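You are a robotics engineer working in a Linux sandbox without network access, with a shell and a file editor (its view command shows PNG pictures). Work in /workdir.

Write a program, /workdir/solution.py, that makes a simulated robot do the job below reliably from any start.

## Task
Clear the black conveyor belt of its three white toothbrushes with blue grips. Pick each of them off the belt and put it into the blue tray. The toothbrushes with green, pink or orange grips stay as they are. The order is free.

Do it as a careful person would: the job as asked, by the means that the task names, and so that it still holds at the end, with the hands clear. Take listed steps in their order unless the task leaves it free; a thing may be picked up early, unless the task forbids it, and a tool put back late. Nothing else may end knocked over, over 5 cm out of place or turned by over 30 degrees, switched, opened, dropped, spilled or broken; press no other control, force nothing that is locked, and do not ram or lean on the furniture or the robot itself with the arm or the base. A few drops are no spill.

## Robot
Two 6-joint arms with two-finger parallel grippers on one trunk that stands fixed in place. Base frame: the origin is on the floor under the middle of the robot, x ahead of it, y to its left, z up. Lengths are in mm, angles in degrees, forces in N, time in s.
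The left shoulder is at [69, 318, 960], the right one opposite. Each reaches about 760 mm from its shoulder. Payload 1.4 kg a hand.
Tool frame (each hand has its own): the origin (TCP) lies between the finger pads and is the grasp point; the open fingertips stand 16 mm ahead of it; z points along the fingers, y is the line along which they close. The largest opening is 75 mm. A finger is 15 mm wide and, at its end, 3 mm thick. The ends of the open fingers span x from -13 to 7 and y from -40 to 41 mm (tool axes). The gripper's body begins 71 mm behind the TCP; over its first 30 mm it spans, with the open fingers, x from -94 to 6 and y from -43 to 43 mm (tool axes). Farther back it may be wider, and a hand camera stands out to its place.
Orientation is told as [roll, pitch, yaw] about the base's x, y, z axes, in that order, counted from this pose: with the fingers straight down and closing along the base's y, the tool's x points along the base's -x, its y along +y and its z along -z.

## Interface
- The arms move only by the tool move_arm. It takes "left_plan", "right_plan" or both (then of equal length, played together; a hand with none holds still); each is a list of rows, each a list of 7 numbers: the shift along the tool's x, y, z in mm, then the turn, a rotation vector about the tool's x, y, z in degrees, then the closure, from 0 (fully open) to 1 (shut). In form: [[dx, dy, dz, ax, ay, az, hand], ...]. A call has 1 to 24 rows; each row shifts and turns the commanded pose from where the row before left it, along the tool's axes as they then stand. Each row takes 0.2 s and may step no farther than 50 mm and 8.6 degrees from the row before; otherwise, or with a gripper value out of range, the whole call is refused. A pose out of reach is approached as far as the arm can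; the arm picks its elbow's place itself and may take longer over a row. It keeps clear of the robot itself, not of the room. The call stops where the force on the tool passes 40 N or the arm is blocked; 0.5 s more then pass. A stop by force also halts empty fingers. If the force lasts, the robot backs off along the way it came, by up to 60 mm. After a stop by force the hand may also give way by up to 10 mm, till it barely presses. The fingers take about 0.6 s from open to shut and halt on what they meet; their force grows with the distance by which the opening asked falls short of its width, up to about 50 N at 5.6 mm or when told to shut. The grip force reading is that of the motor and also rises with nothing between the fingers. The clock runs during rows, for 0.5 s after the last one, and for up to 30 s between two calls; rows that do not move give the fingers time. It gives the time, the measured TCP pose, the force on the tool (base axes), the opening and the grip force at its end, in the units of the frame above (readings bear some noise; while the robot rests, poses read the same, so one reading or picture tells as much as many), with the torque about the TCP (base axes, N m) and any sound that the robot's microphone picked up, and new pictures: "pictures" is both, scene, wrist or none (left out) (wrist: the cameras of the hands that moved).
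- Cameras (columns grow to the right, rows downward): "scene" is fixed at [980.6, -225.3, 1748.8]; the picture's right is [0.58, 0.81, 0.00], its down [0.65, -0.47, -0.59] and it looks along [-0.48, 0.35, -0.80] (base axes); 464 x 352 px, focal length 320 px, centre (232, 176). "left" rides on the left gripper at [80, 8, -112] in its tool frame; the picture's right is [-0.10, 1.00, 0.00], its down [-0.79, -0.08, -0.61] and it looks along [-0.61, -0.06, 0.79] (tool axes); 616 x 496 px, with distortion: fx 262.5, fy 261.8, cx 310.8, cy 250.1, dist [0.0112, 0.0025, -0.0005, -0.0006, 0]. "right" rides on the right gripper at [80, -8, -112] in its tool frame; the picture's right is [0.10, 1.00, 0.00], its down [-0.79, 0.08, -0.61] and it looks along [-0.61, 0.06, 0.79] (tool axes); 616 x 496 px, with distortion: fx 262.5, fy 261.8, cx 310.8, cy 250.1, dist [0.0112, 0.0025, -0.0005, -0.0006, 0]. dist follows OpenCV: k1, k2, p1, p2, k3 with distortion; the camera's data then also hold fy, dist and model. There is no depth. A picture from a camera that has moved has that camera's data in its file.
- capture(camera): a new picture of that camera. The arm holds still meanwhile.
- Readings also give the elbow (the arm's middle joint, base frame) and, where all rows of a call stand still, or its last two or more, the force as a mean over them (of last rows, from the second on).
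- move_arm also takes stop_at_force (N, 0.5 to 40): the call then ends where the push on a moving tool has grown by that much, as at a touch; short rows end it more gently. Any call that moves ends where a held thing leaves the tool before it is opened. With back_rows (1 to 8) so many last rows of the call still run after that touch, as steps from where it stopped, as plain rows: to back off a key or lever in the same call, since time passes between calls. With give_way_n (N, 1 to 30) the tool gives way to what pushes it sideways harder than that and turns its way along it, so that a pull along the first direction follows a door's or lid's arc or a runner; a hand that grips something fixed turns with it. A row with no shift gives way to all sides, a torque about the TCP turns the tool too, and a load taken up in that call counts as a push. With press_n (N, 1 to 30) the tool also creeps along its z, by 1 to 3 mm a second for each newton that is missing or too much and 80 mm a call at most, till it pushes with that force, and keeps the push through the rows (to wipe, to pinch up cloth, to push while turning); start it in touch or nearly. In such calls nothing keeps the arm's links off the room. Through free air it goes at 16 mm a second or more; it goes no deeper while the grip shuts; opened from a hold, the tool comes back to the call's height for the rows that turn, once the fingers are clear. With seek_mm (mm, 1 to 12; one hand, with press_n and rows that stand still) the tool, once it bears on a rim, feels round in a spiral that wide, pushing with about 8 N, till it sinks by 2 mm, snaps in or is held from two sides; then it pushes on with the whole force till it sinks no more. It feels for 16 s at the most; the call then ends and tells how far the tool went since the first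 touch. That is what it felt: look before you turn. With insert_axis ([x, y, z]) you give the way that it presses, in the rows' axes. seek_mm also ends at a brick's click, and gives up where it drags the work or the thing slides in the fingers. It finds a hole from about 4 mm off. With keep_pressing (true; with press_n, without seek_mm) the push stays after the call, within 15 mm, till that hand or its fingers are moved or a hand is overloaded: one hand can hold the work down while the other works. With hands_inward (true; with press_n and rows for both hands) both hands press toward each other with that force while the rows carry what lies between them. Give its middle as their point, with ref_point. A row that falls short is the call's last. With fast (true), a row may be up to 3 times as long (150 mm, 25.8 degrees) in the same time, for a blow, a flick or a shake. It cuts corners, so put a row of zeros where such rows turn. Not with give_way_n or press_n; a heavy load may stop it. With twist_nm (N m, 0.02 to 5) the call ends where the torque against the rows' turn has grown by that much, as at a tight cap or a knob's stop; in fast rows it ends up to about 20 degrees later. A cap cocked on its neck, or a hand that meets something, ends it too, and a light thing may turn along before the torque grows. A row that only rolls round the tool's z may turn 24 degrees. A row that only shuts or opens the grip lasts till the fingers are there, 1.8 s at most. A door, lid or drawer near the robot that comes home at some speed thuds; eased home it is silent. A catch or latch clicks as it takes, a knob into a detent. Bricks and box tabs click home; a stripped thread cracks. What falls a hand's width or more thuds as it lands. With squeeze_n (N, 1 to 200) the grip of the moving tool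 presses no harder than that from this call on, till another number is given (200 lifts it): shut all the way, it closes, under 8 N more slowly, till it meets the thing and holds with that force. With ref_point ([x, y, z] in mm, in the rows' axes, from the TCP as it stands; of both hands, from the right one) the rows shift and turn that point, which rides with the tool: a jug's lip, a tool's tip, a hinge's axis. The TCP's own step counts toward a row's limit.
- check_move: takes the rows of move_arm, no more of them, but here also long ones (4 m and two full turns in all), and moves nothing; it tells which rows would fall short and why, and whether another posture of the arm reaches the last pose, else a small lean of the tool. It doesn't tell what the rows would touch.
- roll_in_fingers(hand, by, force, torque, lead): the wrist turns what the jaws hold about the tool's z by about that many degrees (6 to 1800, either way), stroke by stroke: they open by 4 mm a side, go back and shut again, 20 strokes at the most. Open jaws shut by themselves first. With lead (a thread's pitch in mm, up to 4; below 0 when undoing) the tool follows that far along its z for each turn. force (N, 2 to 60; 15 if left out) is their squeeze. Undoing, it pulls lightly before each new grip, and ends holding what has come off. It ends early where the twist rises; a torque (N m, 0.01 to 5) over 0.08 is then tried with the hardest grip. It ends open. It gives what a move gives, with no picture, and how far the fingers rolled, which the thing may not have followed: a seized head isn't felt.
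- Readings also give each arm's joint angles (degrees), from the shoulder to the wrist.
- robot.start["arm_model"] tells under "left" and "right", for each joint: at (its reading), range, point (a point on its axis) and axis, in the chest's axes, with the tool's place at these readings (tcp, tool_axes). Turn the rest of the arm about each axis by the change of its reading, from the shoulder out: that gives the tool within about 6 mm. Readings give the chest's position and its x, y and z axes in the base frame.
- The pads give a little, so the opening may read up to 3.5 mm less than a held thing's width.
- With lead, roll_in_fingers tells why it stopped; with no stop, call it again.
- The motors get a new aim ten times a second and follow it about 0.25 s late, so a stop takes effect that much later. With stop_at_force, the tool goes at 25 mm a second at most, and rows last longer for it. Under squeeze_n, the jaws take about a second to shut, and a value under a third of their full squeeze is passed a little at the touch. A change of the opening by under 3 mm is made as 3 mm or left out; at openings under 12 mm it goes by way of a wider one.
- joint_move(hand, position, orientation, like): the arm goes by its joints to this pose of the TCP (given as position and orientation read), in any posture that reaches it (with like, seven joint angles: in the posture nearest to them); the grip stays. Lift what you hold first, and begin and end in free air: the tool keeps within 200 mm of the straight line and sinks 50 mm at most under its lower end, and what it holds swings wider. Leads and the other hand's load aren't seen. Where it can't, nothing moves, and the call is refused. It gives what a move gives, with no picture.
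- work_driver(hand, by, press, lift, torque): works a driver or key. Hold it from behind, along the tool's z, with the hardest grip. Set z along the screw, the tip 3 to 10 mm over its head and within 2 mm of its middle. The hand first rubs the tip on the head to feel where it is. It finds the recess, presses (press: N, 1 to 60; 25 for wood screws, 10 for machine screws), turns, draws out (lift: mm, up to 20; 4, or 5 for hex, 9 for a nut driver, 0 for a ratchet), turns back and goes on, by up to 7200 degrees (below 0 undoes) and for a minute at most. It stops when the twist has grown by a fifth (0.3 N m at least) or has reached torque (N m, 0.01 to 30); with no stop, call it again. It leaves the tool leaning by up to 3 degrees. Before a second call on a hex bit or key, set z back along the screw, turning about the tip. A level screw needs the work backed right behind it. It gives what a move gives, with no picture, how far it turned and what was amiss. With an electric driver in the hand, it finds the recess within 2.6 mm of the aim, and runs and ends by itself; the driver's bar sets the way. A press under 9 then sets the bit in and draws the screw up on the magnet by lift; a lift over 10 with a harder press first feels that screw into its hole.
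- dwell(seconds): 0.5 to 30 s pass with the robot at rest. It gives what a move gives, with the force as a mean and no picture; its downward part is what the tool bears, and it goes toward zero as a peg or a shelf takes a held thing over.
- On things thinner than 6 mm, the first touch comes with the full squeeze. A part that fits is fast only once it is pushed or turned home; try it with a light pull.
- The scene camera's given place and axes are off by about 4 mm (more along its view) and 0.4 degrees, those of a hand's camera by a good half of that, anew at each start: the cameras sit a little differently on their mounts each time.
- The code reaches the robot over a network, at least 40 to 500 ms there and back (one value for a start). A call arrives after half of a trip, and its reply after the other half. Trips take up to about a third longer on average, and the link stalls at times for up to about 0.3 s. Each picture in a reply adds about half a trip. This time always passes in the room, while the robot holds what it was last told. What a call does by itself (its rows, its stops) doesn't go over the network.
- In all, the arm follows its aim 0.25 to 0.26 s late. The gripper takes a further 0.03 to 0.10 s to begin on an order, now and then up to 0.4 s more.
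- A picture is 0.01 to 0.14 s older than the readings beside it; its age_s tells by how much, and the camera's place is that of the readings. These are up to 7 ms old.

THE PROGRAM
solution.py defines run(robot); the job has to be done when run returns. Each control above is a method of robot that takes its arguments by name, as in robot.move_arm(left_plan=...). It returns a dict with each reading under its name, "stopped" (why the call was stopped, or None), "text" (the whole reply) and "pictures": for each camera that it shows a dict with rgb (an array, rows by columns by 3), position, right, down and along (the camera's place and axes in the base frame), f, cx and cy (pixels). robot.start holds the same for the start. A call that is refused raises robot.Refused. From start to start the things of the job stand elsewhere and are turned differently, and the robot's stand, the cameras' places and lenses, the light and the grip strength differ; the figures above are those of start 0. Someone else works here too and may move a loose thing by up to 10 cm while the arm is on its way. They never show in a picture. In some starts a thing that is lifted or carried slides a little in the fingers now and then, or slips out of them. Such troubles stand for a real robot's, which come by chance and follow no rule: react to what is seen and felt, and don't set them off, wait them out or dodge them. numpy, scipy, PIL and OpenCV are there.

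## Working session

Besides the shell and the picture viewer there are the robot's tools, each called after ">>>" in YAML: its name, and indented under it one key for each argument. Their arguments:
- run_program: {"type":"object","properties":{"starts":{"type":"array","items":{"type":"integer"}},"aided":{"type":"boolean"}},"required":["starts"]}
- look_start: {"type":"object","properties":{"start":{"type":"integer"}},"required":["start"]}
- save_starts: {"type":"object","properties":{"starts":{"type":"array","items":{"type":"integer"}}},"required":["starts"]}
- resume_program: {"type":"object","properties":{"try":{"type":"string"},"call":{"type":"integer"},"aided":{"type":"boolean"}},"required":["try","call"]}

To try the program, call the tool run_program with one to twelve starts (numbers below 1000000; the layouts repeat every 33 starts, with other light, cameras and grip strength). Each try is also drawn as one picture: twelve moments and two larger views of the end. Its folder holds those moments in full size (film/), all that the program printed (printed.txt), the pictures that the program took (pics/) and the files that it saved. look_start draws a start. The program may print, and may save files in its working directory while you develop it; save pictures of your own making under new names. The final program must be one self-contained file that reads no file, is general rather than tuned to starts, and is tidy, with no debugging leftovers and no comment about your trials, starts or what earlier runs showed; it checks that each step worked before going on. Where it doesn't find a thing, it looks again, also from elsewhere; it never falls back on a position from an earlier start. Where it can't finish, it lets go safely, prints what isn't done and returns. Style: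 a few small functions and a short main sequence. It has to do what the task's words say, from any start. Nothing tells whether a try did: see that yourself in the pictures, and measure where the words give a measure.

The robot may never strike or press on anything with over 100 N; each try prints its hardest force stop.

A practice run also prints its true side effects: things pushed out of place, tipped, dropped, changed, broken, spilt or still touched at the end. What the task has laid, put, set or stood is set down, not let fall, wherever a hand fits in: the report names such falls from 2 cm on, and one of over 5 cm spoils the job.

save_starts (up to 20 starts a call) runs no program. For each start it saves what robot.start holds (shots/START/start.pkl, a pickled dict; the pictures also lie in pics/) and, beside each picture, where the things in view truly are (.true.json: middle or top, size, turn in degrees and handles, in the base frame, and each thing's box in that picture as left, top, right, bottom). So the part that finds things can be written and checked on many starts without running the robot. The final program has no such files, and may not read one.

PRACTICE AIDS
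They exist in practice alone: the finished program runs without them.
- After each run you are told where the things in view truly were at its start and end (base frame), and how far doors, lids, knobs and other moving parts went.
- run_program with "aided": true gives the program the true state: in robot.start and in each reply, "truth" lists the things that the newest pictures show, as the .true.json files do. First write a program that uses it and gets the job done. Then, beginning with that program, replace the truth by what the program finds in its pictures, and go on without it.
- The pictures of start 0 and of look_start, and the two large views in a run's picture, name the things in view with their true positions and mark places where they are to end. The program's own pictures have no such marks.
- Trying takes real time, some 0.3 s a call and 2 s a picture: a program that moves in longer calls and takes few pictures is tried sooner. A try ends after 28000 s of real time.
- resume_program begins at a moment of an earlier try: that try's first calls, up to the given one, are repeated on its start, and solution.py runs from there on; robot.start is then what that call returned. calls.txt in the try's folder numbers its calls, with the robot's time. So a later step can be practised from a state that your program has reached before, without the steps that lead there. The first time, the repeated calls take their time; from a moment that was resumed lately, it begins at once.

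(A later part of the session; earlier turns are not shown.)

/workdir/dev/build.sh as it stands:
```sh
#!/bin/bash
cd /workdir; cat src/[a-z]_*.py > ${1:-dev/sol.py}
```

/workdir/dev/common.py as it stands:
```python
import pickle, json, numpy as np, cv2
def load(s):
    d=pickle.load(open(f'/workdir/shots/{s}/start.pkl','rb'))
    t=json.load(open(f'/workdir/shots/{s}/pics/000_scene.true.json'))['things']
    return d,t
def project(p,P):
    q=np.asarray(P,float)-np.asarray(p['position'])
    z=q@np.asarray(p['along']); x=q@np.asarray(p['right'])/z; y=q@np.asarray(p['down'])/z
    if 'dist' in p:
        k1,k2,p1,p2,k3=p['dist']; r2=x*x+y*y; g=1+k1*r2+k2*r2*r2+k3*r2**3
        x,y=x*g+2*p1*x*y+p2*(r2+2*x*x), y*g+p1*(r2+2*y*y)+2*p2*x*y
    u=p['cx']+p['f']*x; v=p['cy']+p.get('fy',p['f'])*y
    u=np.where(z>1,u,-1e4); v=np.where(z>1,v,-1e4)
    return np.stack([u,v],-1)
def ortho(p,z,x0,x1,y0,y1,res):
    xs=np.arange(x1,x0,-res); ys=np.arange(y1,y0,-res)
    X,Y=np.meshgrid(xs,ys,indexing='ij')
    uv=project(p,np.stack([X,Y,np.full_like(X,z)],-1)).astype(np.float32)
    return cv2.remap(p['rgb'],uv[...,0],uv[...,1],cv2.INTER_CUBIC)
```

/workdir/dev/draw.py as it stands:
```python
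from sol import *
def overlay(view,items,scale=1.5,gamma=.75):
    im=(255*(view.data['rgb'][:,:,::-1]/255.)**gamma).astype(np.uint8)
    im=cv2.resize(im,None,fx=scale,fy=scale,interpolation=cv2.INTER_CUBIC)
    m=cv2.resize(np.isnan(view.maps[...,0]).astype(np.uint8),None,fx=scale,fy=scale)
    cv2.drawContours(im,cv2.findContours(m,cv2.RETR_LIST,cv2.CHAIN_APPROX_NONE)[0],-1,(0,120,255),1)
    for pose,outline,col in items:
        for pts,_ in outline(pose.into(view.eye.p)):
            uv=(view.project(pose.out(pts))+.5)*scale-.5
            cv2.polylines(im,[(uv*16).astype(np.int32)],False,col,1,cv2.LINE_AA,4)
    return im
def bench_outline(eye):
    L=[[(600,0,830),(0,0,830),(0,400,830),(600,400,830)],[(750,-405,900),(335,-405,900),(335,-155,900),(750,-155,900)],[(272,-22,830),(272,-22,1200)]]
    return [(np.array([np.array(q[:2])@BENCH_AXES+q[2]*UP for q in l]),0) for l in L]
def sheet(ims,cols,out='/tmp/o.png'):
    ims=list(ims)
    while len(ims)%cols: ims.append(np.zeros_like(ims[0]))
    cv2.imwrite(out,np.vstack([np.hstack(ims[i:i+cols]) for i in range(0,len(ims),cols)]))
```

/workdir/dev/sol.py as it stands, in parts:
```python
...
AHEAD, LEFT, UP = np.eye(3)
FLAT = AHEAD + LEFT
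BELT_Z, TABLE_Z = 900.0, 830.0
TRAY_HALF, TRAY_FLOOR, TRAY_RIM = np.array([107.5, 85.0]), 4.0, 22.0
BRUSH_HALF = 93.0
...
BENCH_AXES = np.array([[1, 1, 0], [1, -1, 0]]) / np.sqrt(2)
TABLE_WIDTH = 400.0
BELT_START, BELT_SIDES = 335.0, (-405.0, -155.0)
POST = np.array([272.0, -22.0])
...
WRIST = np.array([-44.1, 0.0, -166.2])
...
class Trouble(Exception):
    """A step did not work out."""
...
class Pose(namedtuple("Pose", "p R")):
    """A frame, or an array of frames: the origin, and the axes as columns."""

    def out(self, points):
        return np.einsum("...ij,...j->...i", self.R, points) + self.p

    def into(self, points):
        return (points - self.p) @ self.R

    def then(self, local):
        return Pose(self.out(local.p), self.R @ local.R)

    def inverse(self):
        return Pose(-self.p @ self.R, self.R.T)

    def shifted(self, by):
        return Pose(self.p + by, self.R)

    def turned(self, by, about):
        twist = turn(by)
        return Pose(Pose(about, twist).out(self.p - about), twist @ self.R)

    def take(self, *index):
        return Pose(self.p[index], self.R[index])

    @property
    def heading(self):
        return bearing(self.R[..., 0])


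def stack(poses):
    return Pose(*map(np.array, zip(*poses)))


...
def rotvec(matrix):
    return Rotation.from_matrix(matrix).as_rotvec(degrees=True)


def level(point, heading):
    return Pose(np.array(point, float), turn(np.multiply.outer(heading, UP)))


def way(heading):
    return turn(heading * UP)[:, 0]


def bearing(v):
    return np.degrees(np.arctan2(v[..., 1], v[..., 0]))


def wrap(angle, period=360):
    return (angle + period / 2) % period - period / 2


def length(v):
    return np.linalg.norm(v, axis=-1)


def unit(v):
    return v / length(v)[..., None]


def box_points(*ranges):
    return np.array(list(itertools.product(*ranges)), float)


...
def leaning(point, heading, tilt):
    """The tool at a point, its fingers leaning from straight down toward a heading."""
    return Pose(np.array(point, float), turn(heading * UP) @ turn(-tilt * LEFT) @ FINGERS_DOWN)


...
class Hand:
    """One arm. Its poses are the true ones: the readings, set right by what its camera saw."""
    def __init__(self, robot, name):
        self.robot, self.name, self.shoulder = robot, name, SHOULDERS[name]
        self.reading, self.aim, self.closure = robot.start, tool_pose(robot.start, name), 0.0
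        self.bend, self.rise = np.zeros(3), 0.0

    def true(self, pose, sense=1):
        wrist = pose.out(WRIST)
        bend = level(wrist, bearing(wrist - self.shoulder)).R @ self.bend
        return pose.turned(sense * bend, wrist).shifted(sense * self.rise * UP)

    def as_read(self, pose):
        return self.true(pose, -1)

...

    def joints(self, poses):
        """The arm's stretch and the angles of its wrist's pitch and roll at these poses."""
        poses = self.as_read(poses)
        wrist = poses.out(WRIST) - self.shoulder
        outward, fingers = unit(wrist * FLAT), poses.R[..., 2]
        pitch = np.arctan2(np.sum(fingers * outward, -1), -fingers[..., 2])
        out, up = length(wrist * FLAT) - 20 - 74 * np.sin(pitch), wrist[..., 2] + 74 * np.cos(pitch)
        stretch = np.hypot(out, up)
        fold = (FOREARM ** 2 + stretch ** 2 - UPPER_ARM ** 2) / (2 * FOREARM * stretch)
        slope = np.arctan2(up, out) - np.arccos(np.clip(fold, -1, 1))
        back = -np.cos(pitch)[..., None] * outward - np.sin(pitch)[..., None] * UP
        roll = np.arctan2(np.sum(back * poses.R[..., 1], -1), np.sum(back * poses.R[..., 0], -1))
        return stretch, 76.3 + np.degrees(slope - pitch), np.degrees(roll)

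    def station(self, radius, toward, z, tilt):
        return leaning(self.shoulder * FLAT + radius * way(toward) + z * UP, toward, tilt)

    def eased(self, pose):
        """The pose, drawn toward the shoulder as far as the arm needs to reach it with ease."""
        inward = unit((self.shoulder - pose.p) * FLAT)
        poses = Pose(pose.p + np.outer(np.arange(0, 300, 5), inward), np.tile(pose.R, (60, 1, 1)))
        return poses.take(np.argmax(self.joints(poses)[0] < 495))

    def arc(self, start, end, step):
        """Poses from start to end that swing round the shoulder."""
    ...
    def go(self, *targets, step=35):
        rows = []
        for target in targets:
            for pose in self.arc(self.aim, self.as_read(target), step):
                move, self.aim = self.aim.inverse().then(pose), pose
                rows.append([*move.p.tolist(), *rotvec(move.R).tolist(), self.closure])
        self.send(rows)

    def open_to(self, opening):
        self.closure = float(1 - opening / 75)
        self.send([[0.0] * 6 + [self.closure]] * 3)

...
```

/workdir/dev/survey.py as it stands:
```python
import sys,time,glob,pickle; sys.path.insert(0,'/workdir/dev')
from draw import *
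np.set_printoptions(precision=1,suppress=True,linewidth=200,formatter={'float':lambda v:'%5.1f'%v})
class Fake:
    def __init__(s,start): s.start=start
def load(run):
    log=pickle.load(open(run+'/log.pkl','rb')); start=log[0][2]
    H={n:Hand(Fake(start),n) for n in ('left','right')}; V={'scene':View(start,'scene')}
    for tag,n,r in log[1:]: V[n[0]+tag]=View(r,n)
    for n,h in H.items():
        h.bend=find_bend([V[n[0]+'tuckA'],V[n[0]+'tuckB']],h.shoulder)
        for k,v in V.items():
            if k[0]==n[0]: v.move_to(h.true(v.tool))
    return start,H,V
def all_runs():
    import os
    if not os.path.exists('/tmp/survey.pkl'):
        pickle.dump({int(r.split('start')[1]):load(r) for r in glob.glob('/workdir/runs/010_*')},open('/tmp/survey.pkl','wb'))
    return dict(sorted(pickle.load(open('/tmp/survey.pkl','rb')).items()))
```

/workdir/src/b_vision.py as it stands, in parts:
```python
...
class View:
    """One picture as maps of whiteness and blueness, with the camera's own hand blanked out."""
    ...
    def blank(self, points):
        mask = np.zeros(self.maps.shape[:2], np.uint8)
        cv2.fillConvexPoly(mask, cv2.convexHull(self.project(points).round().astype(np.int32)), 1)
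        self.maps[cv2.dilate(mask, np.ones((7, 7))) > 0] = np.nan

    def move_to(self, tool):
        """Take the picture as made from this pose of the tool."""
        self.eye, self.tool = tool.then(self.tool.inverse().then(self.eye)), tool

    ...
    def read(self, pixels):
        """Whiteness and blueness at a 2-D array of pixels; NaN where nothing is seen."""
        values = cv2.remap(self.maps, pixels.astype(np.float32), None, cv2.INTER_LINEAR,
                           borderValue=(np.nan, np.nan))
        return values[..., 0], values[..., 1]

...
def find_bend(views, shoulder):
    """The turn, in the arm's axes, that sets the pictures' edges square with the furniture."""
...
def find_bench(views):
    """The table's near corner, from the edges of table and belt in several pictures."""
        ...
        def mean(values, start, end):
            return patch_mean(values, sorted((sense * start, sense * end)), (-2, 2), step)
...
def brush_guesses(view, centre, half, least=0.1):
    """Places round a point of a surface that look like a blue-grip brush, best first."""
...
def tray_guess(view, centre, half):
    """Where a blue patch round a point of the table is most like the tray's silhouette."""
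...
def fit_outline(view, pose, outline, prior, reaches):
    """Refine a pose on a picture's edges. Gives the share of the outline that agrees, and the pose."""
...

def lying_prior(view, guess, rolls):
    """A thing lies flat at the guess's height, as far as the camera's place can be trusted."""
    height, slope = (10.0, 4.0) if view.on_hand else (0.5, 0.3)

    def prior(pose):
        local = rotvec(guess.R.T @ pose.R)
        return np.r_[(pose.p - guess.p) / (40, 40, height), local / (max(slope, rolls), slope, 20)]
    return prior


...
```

View /tmp/o.png

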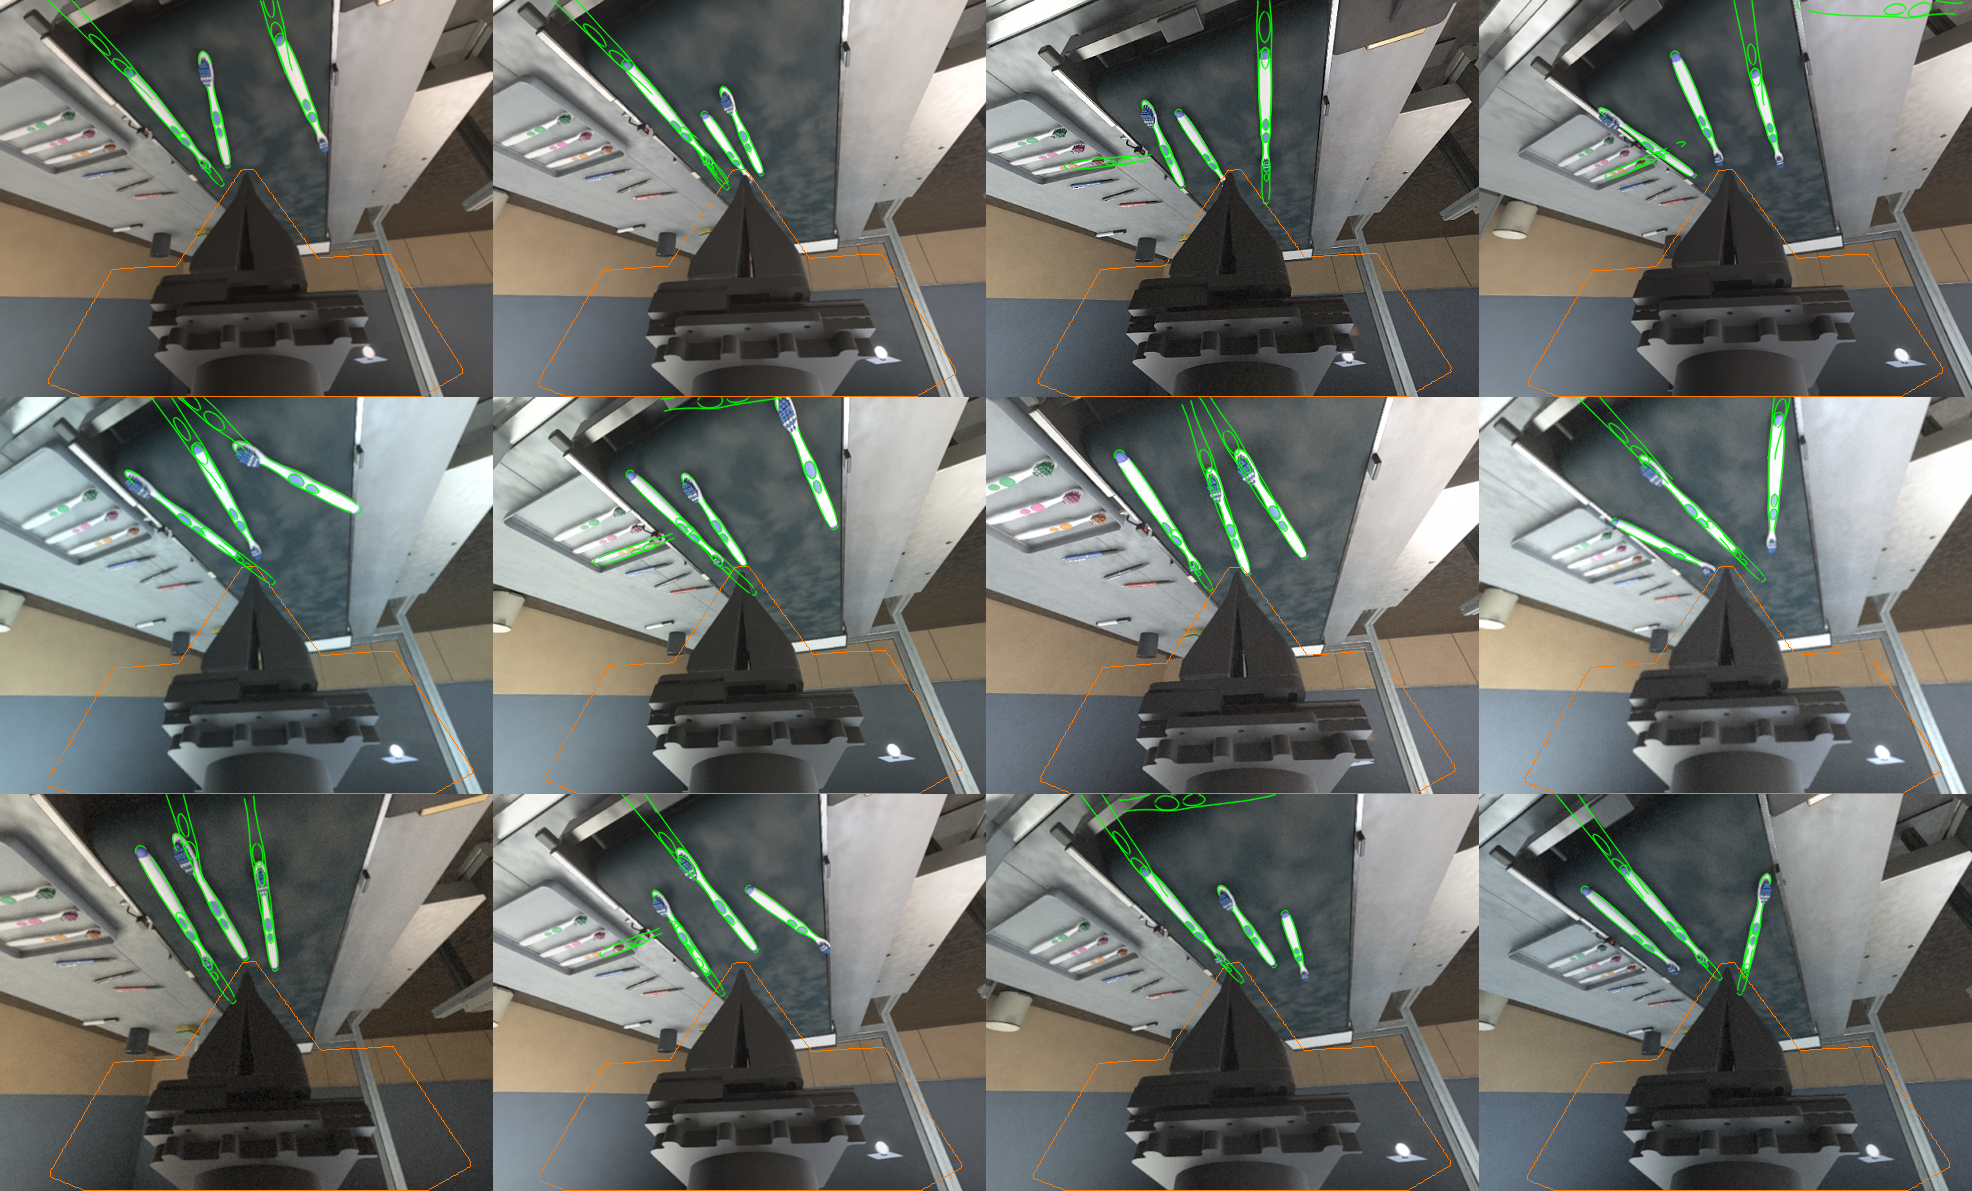

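```bash
cd /workdir; cat > src/d_plan.py <<'E'


# ---------------------------------------------------------------- planning

OPENING, RELEASE = 28.0, 21.0
POST_RADIUS = 32.0
HOPELESS, RELAY_COST = 60.0, 3.0
LANES, LANE_STEPS = np.arange(-60, 61, 7.5), 4
SLANTS = np.arange(-24, 25, 8)
ROLLS = np.arange(-30, 31, 10)

Plan = namedtuple("Plan", "cost spot roll")


def excess(value, limit, scale):
    return (np.maximum(value - limit, 0) / scale) ** 2


def distance(points, start, end):
    """From points to the stretch between start and end."""
    run = end - start
    share = np.clip(np.sum((points - start) * run, -1) / np.sum(run * run, -1), 0, 1)
    return length(points - start - share[..., None] * run)


def hand_balls(opening):
    """Balls that fill the gripper and its camera: centre in the tool frame, radius."""
    fingers = [(x, side * (opening / 2 + r), z, r) for side in (1, -1)
               for x, z, r in ((-5, 13, 2.5), (4, 13, 2.5), (-4, 2, 5), (-10, -14, 8))]
    return np.array(fingers + [(80, 0, -112, 22), (-45, 0, -95, 62), (*WRIST, 55)])


def brush_rods(brushes, radius=7.0):
    return [(*brush.out([(-86, 0, 7), (86, 0, 7)]), radius) for brush in brushes]


def tray_rods(tray):
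    corners = (TRAY_HALF - 1.5) * np.array([(1, 1), (1, -1), (-1, -1), (-1, 1), (1, 1)])
    return [(*tray.out(np.c_[corners[k:k + 2], (z, z)]), 1.5) for k in range(4) for z in (11, 21)]


def gap(poses, balls, rods):
    """The least gap between balls that ride with the poses and rods (start, end, radius)."""
    centres = poses.take(slice(None), None).out(balls[:, :3])
    return np.min([distance(centres, a, b) - r - balls[:, 3] for a, b, r in rods], axis=(0, 2))


def brush_gap(spots, rods):
    return gap(spots, box_points(np.linspace(-86, 86, 9), [0], [7], [7]), rods)


def all_grips():
    """Poses of the tool in a brush's frame, the fingertips on the ground, and their costs."""
    grips, costs = [], []
    for s, sense, tilt in itertools.product((-65, -50, -35, -20, -5, 10, 25, 45), (1, -1),
                                            (15, 20, 25, 30, 35, 40)):
        sin, cos = np.sin(np.radians(tilt)), np.cos(np.radians(tilt))
        grips.append(leaning((s - sense * 11.5 * sin, 0, 16 * cos + 6 * sin), 90 - 90 * sense, tilt))
        costs.append(((s + 15) / 45) ** 2 + excess(s, 15, 25) + excess(tilt, 22, 14))
    return stack(grips), np.array(costs)


def rolled(roll):
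    """A brush's frame, turned about the brush's own axis."""
    return level((0, 0, 0), 0).turned(roll * AHEAD, 7 * UP)


def tray_spots(tray):
    return tray.then(stack([level(lane * way(slant + 90), slant + flip)
                            for slant in SLANTS for flip in (0, 180) for lane in LANES]))


class Planner:
    """Weighs grips and places to lay a brush by reach and by the room that they leave."""

    def __init__(self, hands, corner):
        self.hands, self.corner = hands, corner
        self.post = self.bench(*POST, 0)
        self.grips, self.grip_costs = all_grips()

    def bench(self, along, across, z):
        return self.corner + np.array([along, across]) @ BENCH_AXES + z * UP

    def rods(self, tray, brushes):
        post = (self.post, self.post + 2000 * UP, POST_RADIUS + 25)
        return [post] + tray_rods(tray) + brush_rods(brushes)

    def pose_costs(self, hand, poses, opening, rods):
        stretch, pitch, roll = hand.joints(poses.shifted(25 * UP))
        cost = excess(stretch, 475, 20) + excess(np.abs(pitch), 72, 8) + excess(np.abs(roll), 85, 15)
        cost[(stretch > 508) | (np.abs(pitch) > 84) | (np.abs(roll) > 110)] = HOPELESS
        fit = poses.take(cost < HOPELESS)
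        arm = distance(self.post, hand.shoulder * FLAT, fit.out(WRIST) * FLAT) - POST_RADIUS - 70
        room = np.minimum(gap(fit, hand_balls(opening), rods), arm)
        cost[cost < HOPELESS] += excess(-room, -4, 4)
        return np.minimum(cost, HOPELESS)

    def pick_costs(self, hand, brushes, rods):
        """The costs of taking brushes that lie at these poses, by brush and grip."""
        poses = brushes.take(slice(None), None).then(self.grips)
        return self.pose_costs(hand, poses, OPENING + 4, rods) + self.grip_costs

    def lay_costs(self, hand, grips, spots, rods):
        """The costs of laying a brush down, by grip, spot and roll about its axis."""
        frames = spots.take(slice(None), None).then(stack(map(rolled, ROLLS)))
        poses = frames.then(grips.take(slice(None), None, None))
        return self.pose_costs(hand, poses, RELEASE, rods) + (ROLLS / 22) ** 2

    def into_tray(self, hand, grips, tray, inside):
        """For each grip the best place in the tray that leaves nearer lanes for the brushes to come."""
        spots = tray_spots(tray.shifted(TRAY_FLOOR * UP))
        tight = (excess(-brush_gap(spots, tray_rods(tray)), -13, 4)
                 + excess(-brush_gap(spots, self.rods(tray, [])[:1] + brush_rods(inside)), -15, 5))
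        costs = self.lay_costs(hand, grips, spots, self.rods(tray, inside)) + tight[:, None]
        lanes = costs.min(2).reshape(len(costs), -1, len(LANES)).clip(0, 12)
        nearer = LANE_STEPS * (1 if tray.into(hand.shoulder)[1] > 0 else -1)
        padded = np.pad(lanes, ((0, 0), (0, 0), (len(LANES),) * 2), constant_values=12)
        for k in range(1, 3 - len(inside)):
            later = padded[..., np.arange(len(LANES)) + len(LANES) + k * nearer]
            costs = costs + 0.5 * (later - lanes).clip(0).reshape(len(costs), -1, 1)
        return self.best(costs, spots)

    def onto_table(self, hand, grips, tray, inside, onward):
        """For each grip the best place on the table from which a hand takes the brush to the tray."""
        spots = stack([level(self.bench(u, v, TABLE_Z), heading) for u, v, heading in
                       box_points(range(50, 240, 36), range(50, 360, 36), range(0, 360, 20))])
        ends = (np.array([spots.out(s * BRUSH_HALF * AHEAD) for s in (1, -1)]) - self.corner) @ BENCH_AXES.T
        rods = self.rods(tray, inside)
        free = (np.all((ends > 25) & (ends < (265, TABLE_WIDTH - 25)), axis=(0, 2))
                & (brush_gap(spots, rods) > 30) & (length(spots.p - tray.p) > 100))
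        if not free.any():
            return [Plan(HOPELESS, None, 0)] * len(grips.p)
        spots = spots.take(free)
        after = np.min([self.pick_costs(h, spots, rods) + onward[h] for h in self.hands], axis=(0, 2))
        return self.best(self.lay_costs(hand, grips, spots, rods) + after[:, None] + RELAY_COST, spots)

    @staticmethod
    def best(costs, spots):
        places = (np.unravel_index(c.argmin(), c.shape) for c in costs)
        return [Plan(c[i, j], spots.take(i), ROLLS[j]) for c, (i, j) in zip(costs, places)]
E
dev/build.sh; cat > dev/t_plan.py <<'E'
from survey import *
import common
snap=pickle.load(open('/workdir/dev/snap.pkl','rb'))
def gs(g):
    t=np.degrees(np.arccos(-g.R[2,2])); sense=np.sign(g.R[0,2]); return 's%3.0f%s t%2.0f'%(g.p[0]+sense*11.5*np.sin(np.radians(t)),'+' if sense>0 else '-',t)
for s in [int(a) for a in sys.argv[1:]] or range(32):
    d,T=common.load(s); H=[Hand(Fake(d),n) for n in ('left','right')]
    P=Planner(H,np.array(snap[s])@BENCH_AXES)
    t=[t for t in T if t['name']=='blue tray'][0]; tray=level([*t['centre'][:2],830],t['yaw']+90)
    B=[level([*t['centre'][:2],900],t['yaw']) for t in T if t['name']=='blank toothbrush']
    inside=[]; out=[]; t0=time.time()
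    while B:
        direct={h:P.into_tray(h,P.grips,tray,inside) for h in H}
        onward={h:np.array([p.cost for p in direct[h]]) for h in H}
        via=P.onto_table(H[0],P.grips,tray,inside,onward)
        lay=[min(a,b,key=lambda p:p.cost) for a,b in zip(direct[H[0]],via)]
        c=np.array([P.pick_costs(H[0],stack([b]),P.rods(tray,[o for o in B if o is not b]))[0] for b in B])+[p.cost for p in lay]
        i,j=np.unravel_index(c.argmin(),c.shape); p=lay[j]; txt='%4.1f %s r%3d'%(c[i,j],gs(P.grips.take(j)),p.roll)
        if p is via[j]:
            cc=np.array([P.pick_costs(h,stack([p.spot]),P.rods(tray,inside))[0]+onward[h] for h in H]); a,j=np.unravel_index(cc.argmin(),cc.shape)
            p=direct[H[a]][j]; txt+=' >%s %s r%3d'%(H[a].name[0],gs(P.grips.take(j)),p.roll)
        q=tray.inverse().then(p.spot); txt+=' @%3.0f,%3.0f'%(q.p[1],wrap(q.heading,180))
        inside.append(p.spot); B.pop(i); out.append(txt)
    print('%2d'%s,' | '.join(out),'%.1fs'%(time.time()-t0),flush=True)
E
time python dev/t_plan.py
```

```text
 0  6.7 s-20+ t20 r  0 >r s-50+ t35 r 30 @  0,  0 |  6.1 s-20+ t25 r  0 >r s-50+ t30 r 30 @-30,  0 |  7.3 s-35- t30 r-10 >r s-35+ t35 r 20 @-60,  0 1.0s
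 1  0.2 s-20+ t25 r  0 @  8,  0 |  0.2 s-20+ t25 r  0 @-22,  0 |  1.3 s 10- t35 r  0 @-52,  0 3.4s
 2  1.7 s-35+ t30 r 20 @  0,  0 |  1.5 s-35+ t35 r 10 @-30,  0 |  1.6 s-35+ t30 r 10 @-60,  0 1.8s
 3  2.5 s-50+ t35 r-20 @  0,  0 |  3.5 s 25- t40 r 10 @-30,  0 |  3.6 s 25- t40 r  0 @-60,  0 1.4s
 4  4.2 s-20+ t20 r  0 >r s-20+ t20 r-20 @  0,  0 |  4.3 s-35+ t25 r  0 >r s-20+ t20 r-20 @ 30,  0 |  4.4 s -5- t25 r  0 >r s -5- t25 r 10 @ 60,  0 1.8s
 5  3.0 s-50+ t30 r 30 @  0,  0 |  2.5 s-20+ t30 r 30 @ 30,  0 |  3.3 s 10- t35 r-20 @ 60,  0 1.5s
 6  0.2 s-20+ t20 r  0 @ -8,  0 |  0.2 s-20+ t25 r  0 @ 22,  0 |  0.7 s-35+ t30 r  0 @ 52,  0 3.5s
 7  0.4 s-20+ t25 r  0 @  0,  0 |  0.5 s -5- t25 r  0 @ 30,  0 |  0.6 s-20- t25 r  0 @ 60,  0 2.9s
 8  6.1 s-20+ t20 r-10 >r s-50+ t40 r 10 @  0,  0 |  6.1 s-20+ t20 r-10 >r s-50+ t40 r 10 @ 30,  0 |  8.5 s 10- t35 r-10 >r s-50+ t40 r  0 @ 60,  0 0.8s
 9  1.0 s 10- t30 r 10 @ -8,  0 |  1.0 s 10- t30 r 10 @ 22,  0 |  1.9 s 10- t35 r  0 @ 53,  0 2.4s
10  4.6 s-20+ t25 r  0 >r s-20+ t30 r 20 @  0,  0 |  4.8 s-35+ t30 r  0 >r s-35+ t25 r 20 @-30,  0 |  5.3 s -5- t30 r  0 >r s 10- t30 r-10 @-60,  0 1.4s
11  3.7 s-50+ t35 r 30 @  0,  0 |  3.1 s-50+ t30 r 30 @ 30,  0 |  3.2 s-50+ t30 r 20 @ 60,  0 1.6s
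12  3.0 s-20+ t15 r-30 @ 22, -8 |  2.6 s-20+ t20 r-20 @ -7, -8 |  3.3 s -5+ t25 r-20 @-37, -8 2.3s
13  1.0 s-20- t15 r-20 @ -8,  0 |  0.8 s-35- t25 r-10 @ 22,  0 |  1.0 s -5+ t15 r-10 @ 52,  0 3.2s
14  1.9 s-50+ t35 r 10 @  8,  0 |  2.9 s 25- t40 r  0 @-22,  0 |  2.8 s 25- t40 r  0 @-52,  0 1.4s
15  1.1 s-20+ t20 r 20 @  0,  0 |  1.5 s 10- t30 r-10 @-30,  0 |  2.3 s 10- t35 r-10 @-60,  0 2.9s
16  1.6 s-35+ t30 r-20 @  0,  0 |  1.3 s-35+ t25 r-20 @ 30,  0 |  1.8 s 10- t30 r 10 @ 60,  0 2.0s
17  1.4 s-20+ t30 r 20 @  0,  0 |  1.1 s -5- t25 r-20 @-30,  0 |  1.9 s 10- t30 r-10 @-60,  0 2.5s
18  0.8 s-20+ t30 r 10 @ -8,  0 |  1.2 s 10- t30 r-10 @ 22,  0 |  1.0 s 10- t30 r-10 @ 53,  0 2.2s
19  0.2 s-20+ t15 r  0 @-30,  0 |  0.2 s-20- t20 r  0 @  0,  0 |  0.2 s -5- t20 r  0 @ 30,  0 4.2s
20  2.7 s-35+ t30 r 30 @  0,  0 |  2.3 s -5- t25 r-30 @ 30,  0 |  2.4 s -5- t30 r-20 @ 60,  0 1.7s
21  0.7 s-35+ t30 r  0 @  8,  0 |  0.8 s-35+ t30 r  0 @-22,  0 |  1.1 s-20+ t35 r  0 @ 45,  0 2.3s
22  1.4 s-20- t20 r-20 @  0,  0 |  1.2 s -5+ t15 r-20 @-30,  0 |  1.2 s-20+ t15 r-10 @-60,  0 2.8s
23  0.9 s-20+ t30 r-10 @  0,  0 |  0.7 s-35+ t25 r-10 @ 30,  0 |  2.0 s 10- t35 r  0 @ 60,  0 2.6s
24  1.2 s-35+ t35 r  0 @  8,  0 |  1.2 s-35+ t35 r  0 @-22,  0 |  2.1 s 10- t40 r  0 @-53,  0 1.6s
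25  5.6 s-20+ t25 r-10 >r s-35+ t35 r-20 @  0,  0 |  6.9 s 10- t30 r 10 >r s 10- t40 r 20 @-30,  0 | 65.5 s-20+ t25 r-10 >r s-35+ t35 r-10 @-60,  0 0.9s
26  0.9 s-20+ t30 r 10 @  0,  0 |  0.8 s-20+ t30 r 10 @ 30,  0 |  2.0 s 10- t35 r  0 @ 60,  0 2.3s
27  3.9 s-50+ t35 r-30 @ -0,  0 |  3.0 s-50+ t30 r-30 @-30,  0 |  4.3 s 25- t35 r 20 @-60,  0 1.2s
28  0.2 s-20- t20 r  0 @  8,  0 |  0.2 s-20- t20 r  0 @-22,  0 |  0.2 s -5+ t15 r  0 @-52,  0 3.3s
29  4.5 s-20+ t20 r  0 >r s-20+ t20 r-20 @  0,  0 |  4.2 s-20- t20 r  0 >r s -5- t25 r 20 @ 30,  0 |  4.3 s -5- t25 r  0 >r s -5- t25 r 10 @ 60,  0 1.6s
30  1.7 s-20+ t15 r-20 @ 30,  0 |  1.8 s -5- t25 r 10 @ -8,  0 |  3.4 s-20+ t30 r-10 @-38,  0 3.3s
31  2.6 s -5- t30 r-30 @  0,  0 |  2.2 s -5+ t20 r 30 @ 30,  0 |  2.1 s -5+ t25 r 20 @ 60,  0 1.8s
real	1m10.447s
user	1m6.622s
sys	0m3.276s
```

```bash
cd /workdir; python - <<'E'
s=open('src/d_plan.py').read()
a=s.index('def all_grips'); b=s.index('def tray_spots')
s=s[:a]+'''def rolled(roll):
    """A brush's frame, turned about the brush's own axis."""
    return level((0, 0, 0), 0).turned(roll * AHEAD, 7 * UP)


def all_grips():
    """Poses of the tool in a brush's frame, the fingertips on the ground, and their costs."""
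    plain = box_points((-65, -50, -35, -20, -5, 10, 25, 45), (1, -1), range(15, 41, 5), [0])
    far = box_points((-78, -60, -35, 20, 45, 75), (1, -1), [40], (-14, 0, 14))
    grips, costs = [], []
    for s, sense, tilt, roll in np.vstack([plain, far[far[:, 0] * far[:, 1] < 0]]):
        sin, cos = np.sin(np.radians(tilt)), np.cos(np.radians(tilt))
        tool = leaning((s - sense * 11.5 * sin, 0, 16 * cos + 6 * sin), 90 - 90 * sense, tilt)
        grips.append(rolled(roll).then(tool).shifted(abs(roll) / 4 * UP))
        costs.append(((s + 15) / 45) ** 2 + excess(s, 15, 25) + excess(tilt, 22, 14) + abs(roll) / 5)
    return stack(grips), np.array(costs)


'''+s[b:]
s=s.replace("np.arange(-60, 61, 7.5), 4","np.arange(-7, 8) * 8.5, 4")
s=s.replace("brush_rods(inside)), -15, 5))","brush_rods(inside)), -19, 6))")
s=s.replace("level(self.bench(u, v, TABLE_Z), heading)","level(self.bench(u, v, tray.p[2]), heading)")
open('src/d_plan.py','w').write(s)

s=open('src/c_motion.py').read()
s=s.replace("self.bend, self.rise = np.zeros(3), 0.0","self.bend, self.held = np.zeros(3), None")
s=s.replace(".shifted(sense * self.rise * UP)","")
s=s.replace('''        for target in targets:
            for pose in self.arc(self.aim, self.as_read(target), step):
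''','''        for target in targets:
            stretch, pitch, roll = self.joints(target)
            if stretch > 514 or abs(pitch) > 88 or abs(roll) > 117:
                raise Trouble(f"the {self.name} hand cannot reach {target.p.round()}")
        for target in targets:
            for pose in self.arc(self.aim, self.as_read(target), step):
''')
s=s.replace('''    def open_to(''','''    def lower(self, target):
        """Come down on a pose till the hand sinks no more. Gives how high over it the hand rests."""
        trim, heights = np.zeros(3), []
        for height in range(16, -39, -6):
            self.go(target.shifted(trim + height * UP))
            miss = self.pose.p - target.p
            heights.append(miss[2])
            if len(heights) > 2 and heights[-3] - heights[-1] < 2.5:
                break
            if miss[2] > 9:
                trim -= 0.6 * miss * FLAT
        self.go(target.shifted(trim + (height + 8) * UP))
        return heights[-1]

    def lift(self, height):
        self.go(self.eased(self.pose.shifted(height * UP)), step=20)

    def open_to(''')
s=s.replace('''    def joints(''','''    @property
    def holds(self):
        return self.closure == 1 and self.opening > 2

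    def joints(''')
open('src/c_motion.py','w').write(s)

s=open('src/b_vision.py').read()
a=s.index('def lying_prior')
s=s[:a]+'''def near(guess, shift, twist):
    """A prior that holds a pose near a guess, within these spreads along the guess's axes."""
    return lambda pose: np.r_[guess.into(pose.p) / shift, rotvec(guess.R.T @ pose.R) / twist]


def best_fit(view, starts, outline, prior, reaches):
    """Fit from one start after another until a fit is good. Gives its share and its pose."""
    best = (0.0, None)
    for start in starts:
        best = max(best, fit_outline(view, start, outline, prior, reaches), key=lambda fit: fit[0])
        if best[0] > 0.85:
            break
    return best


def nudged(pose, along, across):
    shifts = sorted(box_points(along, across, [0]), key=length)
    return [Pose(pose.out(shift), pose.R) for shift in shifts]


def find_brushes(view, centre, half):
    """The blue-grip brushes that lie round a point of a surface."""
    brushes = []
    for _, guess in brush_guesses(view, centre, half)[:8]:
        prior = near(guess, (30, 30, 8), (8, 2, 15))
        share, pose = fit_outline(view, guess, brush_outline, prior, (7, 5, 3, 3))
        if share > 0.68 and not any(length(pose.p - other.p) < 10 for other in brushes):
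            brushes.append(pose)
    return brushes


def track_brush(view, brush):
    starts = nudged(brush, (0, -10, 10), (0, -6, 6, -12, 12))
    prior = near(brush, (12, 12, 5), (8, 2, 8))
    share, pose = best_fit(view, starts, brush_outline, prior, (9, 6, 4, 3, 3))
    if share < 0.65:
        raise Trouble("the brush is no longer where it lay")
    return pose


def track_held(view, held):
    """The pose in the tool frame of the brush in the fingers, which is then blanked out."""
    brush = view.tool.then(held)
    starts = nudged(brush, (0, -8, 8, -16, 16), [0])
    prior = near(brush, (15, 2.5, 2), (10, 3, 1.5))
    share, pose = best_fit(view, starts, brush_outline, prior, (9, 6, 4, 3, 3))
    brush = pose if share > 0.3 else brush
    view.blank(brush.out(box_points((-96, 96), (-9, 9), (-2, 20))))
    return view.tool.inverse().then(brush)


def find_tray(view, centre, half):
    """The tray round a point of the table: the share of its outline that fits, and its pose."""
    guess = tray_guess(view, centre, half)
    height, slope, reaches = (10, 3, (20, 12, 6, 3)) if view.on_hand else (0.5, 0.3, (5, 3, 2))
    prior = near(guess, (40, 40, height), (slope, slope, 20))
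    return fit_outline(view, guess, tray_outline, prior, reaches)


def track_tray(view, tray):
    prior = near(tray, (6, 6, 4), (1, 1, 2))
    share, pose = fit_outline(view, tray, tray_outline, prior, (22, 12, 6, 3))
    if share < 0.45:
        raise Trouble("the tray is no longer where it stood")
    return pose
'''
open('src/b_vision.py','w').write(s)
E
cat > src/e_job.py <<'E'


# ---------------------------------------------------------------- the job

BRUSHES = 3
PARKED = {"left": 35, "right": -5}


def unrolled(brush, up):
    """A brush's frame, turned about its axis till its z is nearest to up."""
    along = brush.R[:, 0]
    side = unit(np.cross(up, along))
    axes = np.c_[along, side, np.cross(along, side)]
    return Pose(brush.out(7 * UP) - axes @ (7 * UP), axes)


def in_tray(tray, brush):
    ends = tray.into(brush.out([(-BRUSH_HALF, 0, 7), (BRUSH_HALF, 0, 7)]))
    return np.all(np.abs(ends[:, :2]) < TRAY_HALF + 2)


def survey(hand, bearings):
    """Look round from near the shoulder, and learn how the hand sits off its readings."""
    hand.go(hand.pose.shifted(max(0, BELT_Z + 75 - hand.pose.p[2]) * UP))
    hand.open_to(0)
    views = []
    for toward in bearings:
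        hand.go(hand.station(220, toward, 1040, 25))
        views.append(hand.look())
    hand.bend = find_bend(views, hand.shoulder)
    for view in views:
        view.move_to(hand.true(view.tool))
    hand.go(hand.station(220, PARKED[hand.name], 1020, 25))
    return views


class Job:
    """What is known of the workplace, and the steps of the work."""

    def __init__(self, robot):
        self.left, self.right = self.hands = Hand(robot, "left"), Hand(robot, "right")
        views = survey(self.right, (45, 5)) + survey(self.left, (35, -10))
        views.append(View(robot.start, "scene"))
        self.plan = Planner(self.hands, find_bench(views))
        self.belt = self.plan.bench(500, np.mean(BELT_SIDES), BELT_Z)
        self.table = self.plan.bench(130, TABLE_WIDTH / 2, TABLE_Z)
        self.tray = max((find_tray(view, self.table, 280) for view in views[::-1][:2]),
                        key=lambda fit: fit[0])[1]
        self.inside, self.busy, self.last = [], None, (self.left, self.belt)

    def park(self):
        if self.busy:
            self.travel(self.busy, self.busy.station(220, PARKED[self.busy.name], 1020, 25))
            self.busy = None

    def travel(self, hand, target):
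        """Go to a pose in free air, the other arm out of the way, drawn in to pass the post."""
        if hand is not self.busy:
            self.park()
            self.busy = hand
        post = self.plan.post - hand.shoulder
        sides = [bearing(p - hand.shoulder) - bearing(post) for p in (hand.pose.p, target.p)]
        drawn_in = [hand.station(min(220, length(post * FLAT) - 215),
                                 bearing(post) + np.sign(side) * max(abs(side), 28), 1020, 25)
                    for side in sides if sides[0] * sides[1] < 0]
        hand.go(*drawn_in, target)

    def look(self, hand, point, aside=0):
        """A picture of the surroundings of a point."""
        offset = (point - hand.shoulder) * FLAT
        pose = hand.station(length(offset) - 120, bearing(offset) + aside, point[2] + 170, 25)
        self.travel(hand, hand.eased(pose))
        view = hand.look()
        if hand.holds:
            hand.held = track_held(view, hand.held)
        return view

    def look_at_tray(self, hand):
        """Find the tray and what lies in it. Gives the brushes that lie on the table round it."""
        for point, aside in ((self.tray.p, 0), (self.table, 0), (self.table, -12)):
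            view = self.look(hand, point * FLAT + TABLE_Z * UP, aside)
            share, tray = find_tray(view, self.table, 280)
            if share > 0.8:
                self.tray = tray
            if share > 0.8 and length((tray.p - point) * FLAT) < 50:
                brushes = find_brushes(view, tray.p + TRAY_FLOOR * UP, 220)
                self.inside = [brush for brush in brushes if in_tray(tray, brush)]
                return [brush for brush in brushes if not in_tray(tray, brush)]
        raise Trouble("the blue tray is not to be seen")

    def loose_brushes(self, hand, point):
        if length((point - self.tray.p) * FLAT) < 60:
            return self.look_at_tray(hand)
        brushes = find_brushes(self.look(hand, point), point, 230)
        return [brush for brush in brushes if not in_tray(self.tray, brush)]

    def search(self):
        """The first hand that sees brushes outside the tray, and those brushes."""
        looks = [self.last, (self.left, self.belt)]
        for hand, point in looks:
            brushes = self.loose_brushes(hand, point)
            if brushes:
                return hand, brushes
        return None, []

    def ways_on(self, hand, grips, onward=None):
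        """For each grip the better of laying the brush in the tray, or on the table on its way."""
        onward = onward or self.onward()
        direct = self.plan.into_tray(hand, grips, self.tray, self.inside)
        relayed = self.plan.onto_table(hand, grips, self.tray, self.inside, onward)
        return [min(pair, key=lambda plan: plan.cost) for pair in zip(direct, relayed)]

    def onward(self):
        return {hand: np.array([plan.cost for plan in
                                self.plan.into_tray(hand, self.plan.grips, self.tray, self.inside)])
                for hand in self.hands}

    def choose(self, hands, brushes):
        """The hand, brush and grip with which a brush gets to the tray most easily."""
        onward, options = self.onward(), []
        for hand in hands:
            later = [plan.cost for plan in self.ways_on(hand, self.plan.grips, onward)]
            for brush in brushes:
                rods = self.plan.rods(self.tray, self.inside + [b for b in brushes if b is not brush])
                costs = self.plan.pick_costs(hand, stack([unrolled(brush, UP)]), rods)[0] + later
                options.append((costs.min(), hand, brush, self.plan.grips.take(costs.argmin())))
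        cost, *choice = min(options, key=lambda option: option[0])
        if cost >= HOPELESS:
            raise Trouble("no hand can get that brush to the tray")
        return choice

    def pick(self, hand, brush, grip):
        self.last = hand, self.belt if brush.p[2] > BELT_Z - 30 else brush.p
        hand.open_to(OPENING)
        for height in (65, 28):
            self.travel(hand, hand.eased(unrolled(brush, UP).then(grip).shifted(height * UP)))
            brush = track_brush(hand.look(), brush)
        if hand.lower(unrolled(brush, UP).then(grip)) > 9:
            raise Trouble("the fingers came down on something")
        hand.open_to(0)
        held = hand.pose.inverse().then(brush)
        hand.held = held.shifted(-held.p * LEFT)
        hand.lift(20)
        hand.lift(45)
        if not hand.holds:
            raise Trouble("the brush did not stay in the fingers")

    def lay(self, hand):
        self.look_at_tray(hand)
        plan = self.ways_on(hand, stack([unrolled(hand.held, -UP).inverse()]))[0]
        if plan.cost >= HOPELESS:
            raise Trouble("there is no place to lay the brush")
        to_tray = in_tray(self.tray, plan.spot)
        place = self.tray.inverse().then(plan.spot).then(rolled(plan.roll))

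        def target():
            return self.tray.then(place).then(unrolled(hand.held, -UP).inverse())

        for height in (70, 34):
            hand.go(hand.eased(target().shifted(height * UP)))
            view = hand.look()
            hand.held = track_held(view, hand.held)
            if to_tray:
                self.tray = track_tray(view, self.tray)
        self.last = hand, self.tray.p if to_tray else plan.spot.p
        if hand.lower(target()) > 12:
            raise Trouble("the brush came down on something")
        hand.open_to(RELEASE)
        hand.go(Pose(hand.pose.out(-18 * UP), hand.pose.R))
        hand.lift(50)
        hand.open_to(0)

    def step(self):
        """Do the next thing. False once there is nothing left to do."""
        if self.busy and self.busy.holds:
            self.lay(self.busy)
            return True
        seer, brushes = self.search()
        if brushes:
            hand, brush, grip = self.choose(self.hands, brushes)
            if hand is seer:
                self.pick(hand, brush, grip)
            else:
                self.last = hand, brush.p
        return bool(brushes)


def run(robot):
    job = Job(robot)
    for _ in range(20):
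        try:
            if not job.step():
                break
        except Trouble as trouble:
            print(trouble)
            job.busy.lift(40)
    job.park()
    print(f"{len(job.inside)} of {BRUSHES} brushes lie in the tray")
E
cat > dev/x_log.py <<'E'


# ---- development wrapper
import pickle, time, sys
np.set_printoptions(precision=1,suppress=True,linewidth=200)
_LOG=[]; _OUT=[]; _N=[0]
def _p(*a): _OUT.append('[%d] '%_N[0]+' '.join(str(x) for x in a))
def _ps(p): return 'None' if p is None else '(%.0f,%.0f,%.0f h%.0f p%.0f r%.0f)'%(*p.p,p.heading,np.degrees(np.arcsin(p.R[2,0])),np.degrees(np.arctan2(p.R[2,1],p.R[2,2])))
def _gs(g):
    return 'grip(%.0f,%.0f,%.0f t%.0f r%.0f)'%(*g.p,np.degrees(np.arctan2(g.R[0,2],-g.R[2,2])),np.degrees(np.arcsin(g.R[1,2])))
class _Spy:
    def __init__(s,r): s.r=r; s.start=r.start; s.Refused=r.Refused; s.truth={}
    def __getattr__(s,n):
        def f(**k):
            o=getattr(s.r,n)(**k); _N[0]+=1
            if o.get('stopped'): _p('STOP',o['stopped'])
            if 'ound' in o.get('text',''): _p('TEXT',[l for l in o['text'].split('\n') if 'ound' in l])
            return o
        return f
def _wrap(owner,name,after):
    f=owner[name] if isinstance(owner,dict) else getattr(owner,name)
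    def g(*a,**k):
        r=f(*a,**k); after(r,*a); return r
    if isinstance(owner,dict): owner[name]=g
    else: setattr(owner,name,g)
_G=globals(); _trace=[]
def _look(v,h):
    _LOG.append(dict(n=_N[0],hand=h.name,bend=h.bend.copy(),held=h.held if h.holds else None,reading=h.reading,fits=[]))
    v.idx=len(_LOG)-1
_wrap(Hand,'look',_look)
_last=[0]
def _fit(r,v,pose,outline,*a):
    _last[0]=r[0]
    if hasattr(v,'idx'): _LOG[v.idx]['fits'].append((outline.__name__,r[0],tuple(pose),tuple(r[1])))
_wrap(_G,'fit_outline',_fit)
_wrap(_G,'best_fit',lambda r,*a:_last.__setitem__(0,r[0]))
_wrap(_G,'find_brushes',lambda r,v,*a:_p('#%d brushes'%v.idx,*map(_ps,r),[round(float(f[1]),2) for f in _LOG[v.idx]['fits'] if f[0][0]=='b']))
_wrap(_G,'track_brush',lambda r,v,b:_p('#%d track'%v.idx,'%.2f'%_last[0],b.into(r.p),_ps(r)))
_wrap(_G,'track_held',lambda r,v,b:_p('#%d held'%v.idx,'%.2f'%_last[0],_gs(r.inverse())))
_wrap(_G,'track_tray',lambda r,v,b:_p('#%d ttray'%v.idx,'%.2f'%_last[0],b.into(r.p),_ps(r)))
_wrap(_G,'find_tray',lambda r,v,*a:_p('#%s tray'%getattr(v,'idx','s'),'%.2f'%r[0],_ps(r[1])))
_wrap(_G,'find_bend',lambda r,*a:_p('bend',r))
_wrap(Job,'choose',lambda r,*a:_p('choose',r[0].name,_ps(r[1]),_gs(r[2])))
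_wrap(Job,'ways_on',lambda r,j,h,g,*a:len(r)==1 and _p('lay %.1f'%r[0].cost,_ps(j.tray.inverse().then(r[0].spot)),'roll',r[0].roll))
_wrap(Hand,'go',lambda r,h,*t:_trace.append((h.pose,h.reading[h.name+'_wrist_force'][2])))
_wrap(Hand,'open_to',lambda r,h,o:h.holds and _p('width',h.opening))
_lower=Hand.lower
def _low(h,t):
    _trace.clear(); r=_lower(h,t); e=way(t.heading+180); A=np.array([e,np.cross(UP,e),UP])
    _p('lower',' '.join('%.0f/%.0f/%.1f'%tuple(A@(q.p-t.p)) for q,f in _trace),'rot',A@rotvec(h.pose.R@t.R.T),'Fz',_trace[-1][1]); return r
Hand.lower=_low
_print=print
def print(*a): _p('>>',*a); _print(*a)
_run=run
def run(robot):
    try: _run(_Spy(robot))
    finally:
        for l in _LOG: l['held']=l['held'] and tuple(l['held'])
        pickle.dump((robot.start,_LOG),open('log.pkl','wb')); open('trace.txt','w').write('\n'.join(_OUT)+'\n')
E
cat > dev/mk.sh <<'E'
#!/bin/bash
cd /workdir; dev/build.sh; cat dev/sol.py dev/x_log.py > solution.py; python -c "import solution"
E
chmod +x dev/mk.sh; dev/mk.sh
```

```text
(no output)
```

>>> run_program:
  starts: [6]
  aided: true

```text
start 6: the program ran to its end; ended at 218 s after 131 calls; force stops 0; side effects: none; picture: runs/011_start6/film.png
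truly, at the start (base frame, mm): blank toothbrush middle [556.0, 561.0, 909.0], turned 41.0 degrees; blue tray middle [505.0, 27.0, 841.0], turned 56.0 degrees; blank toothbrush middle [487.0, 616.0, 909.0], turned 38.0 degrees; blank toothbrush middle [378.0, 640.0, 909.0], turned 50.0 degrees
truly, at the end (base frame, mm): blank toothbrush middle [497.0, 9.0, 855.0], turned -34.0 degrees; blue tray middle [507.0, 24.0, 841.0], turned 56.0 degrees; blank toothbrush middle [507.0, 5.0, 843.0], turned -34.0 degrees; blank toothbrush middle [517.0, 38.0, 843.0], turned -34.0 degrees; blank green-grip toothbrush middle [591.0, 276.0, 843.0], turned 135.0 degrees; grey tray middle [606.0, 288.0, 841.0], turned 45.0 degrees; blank pink-grip toothbrush middle [622.0, 299.0, 843.0], turned 135.0 degrees
1 of 3 brushes lie in the tray
```

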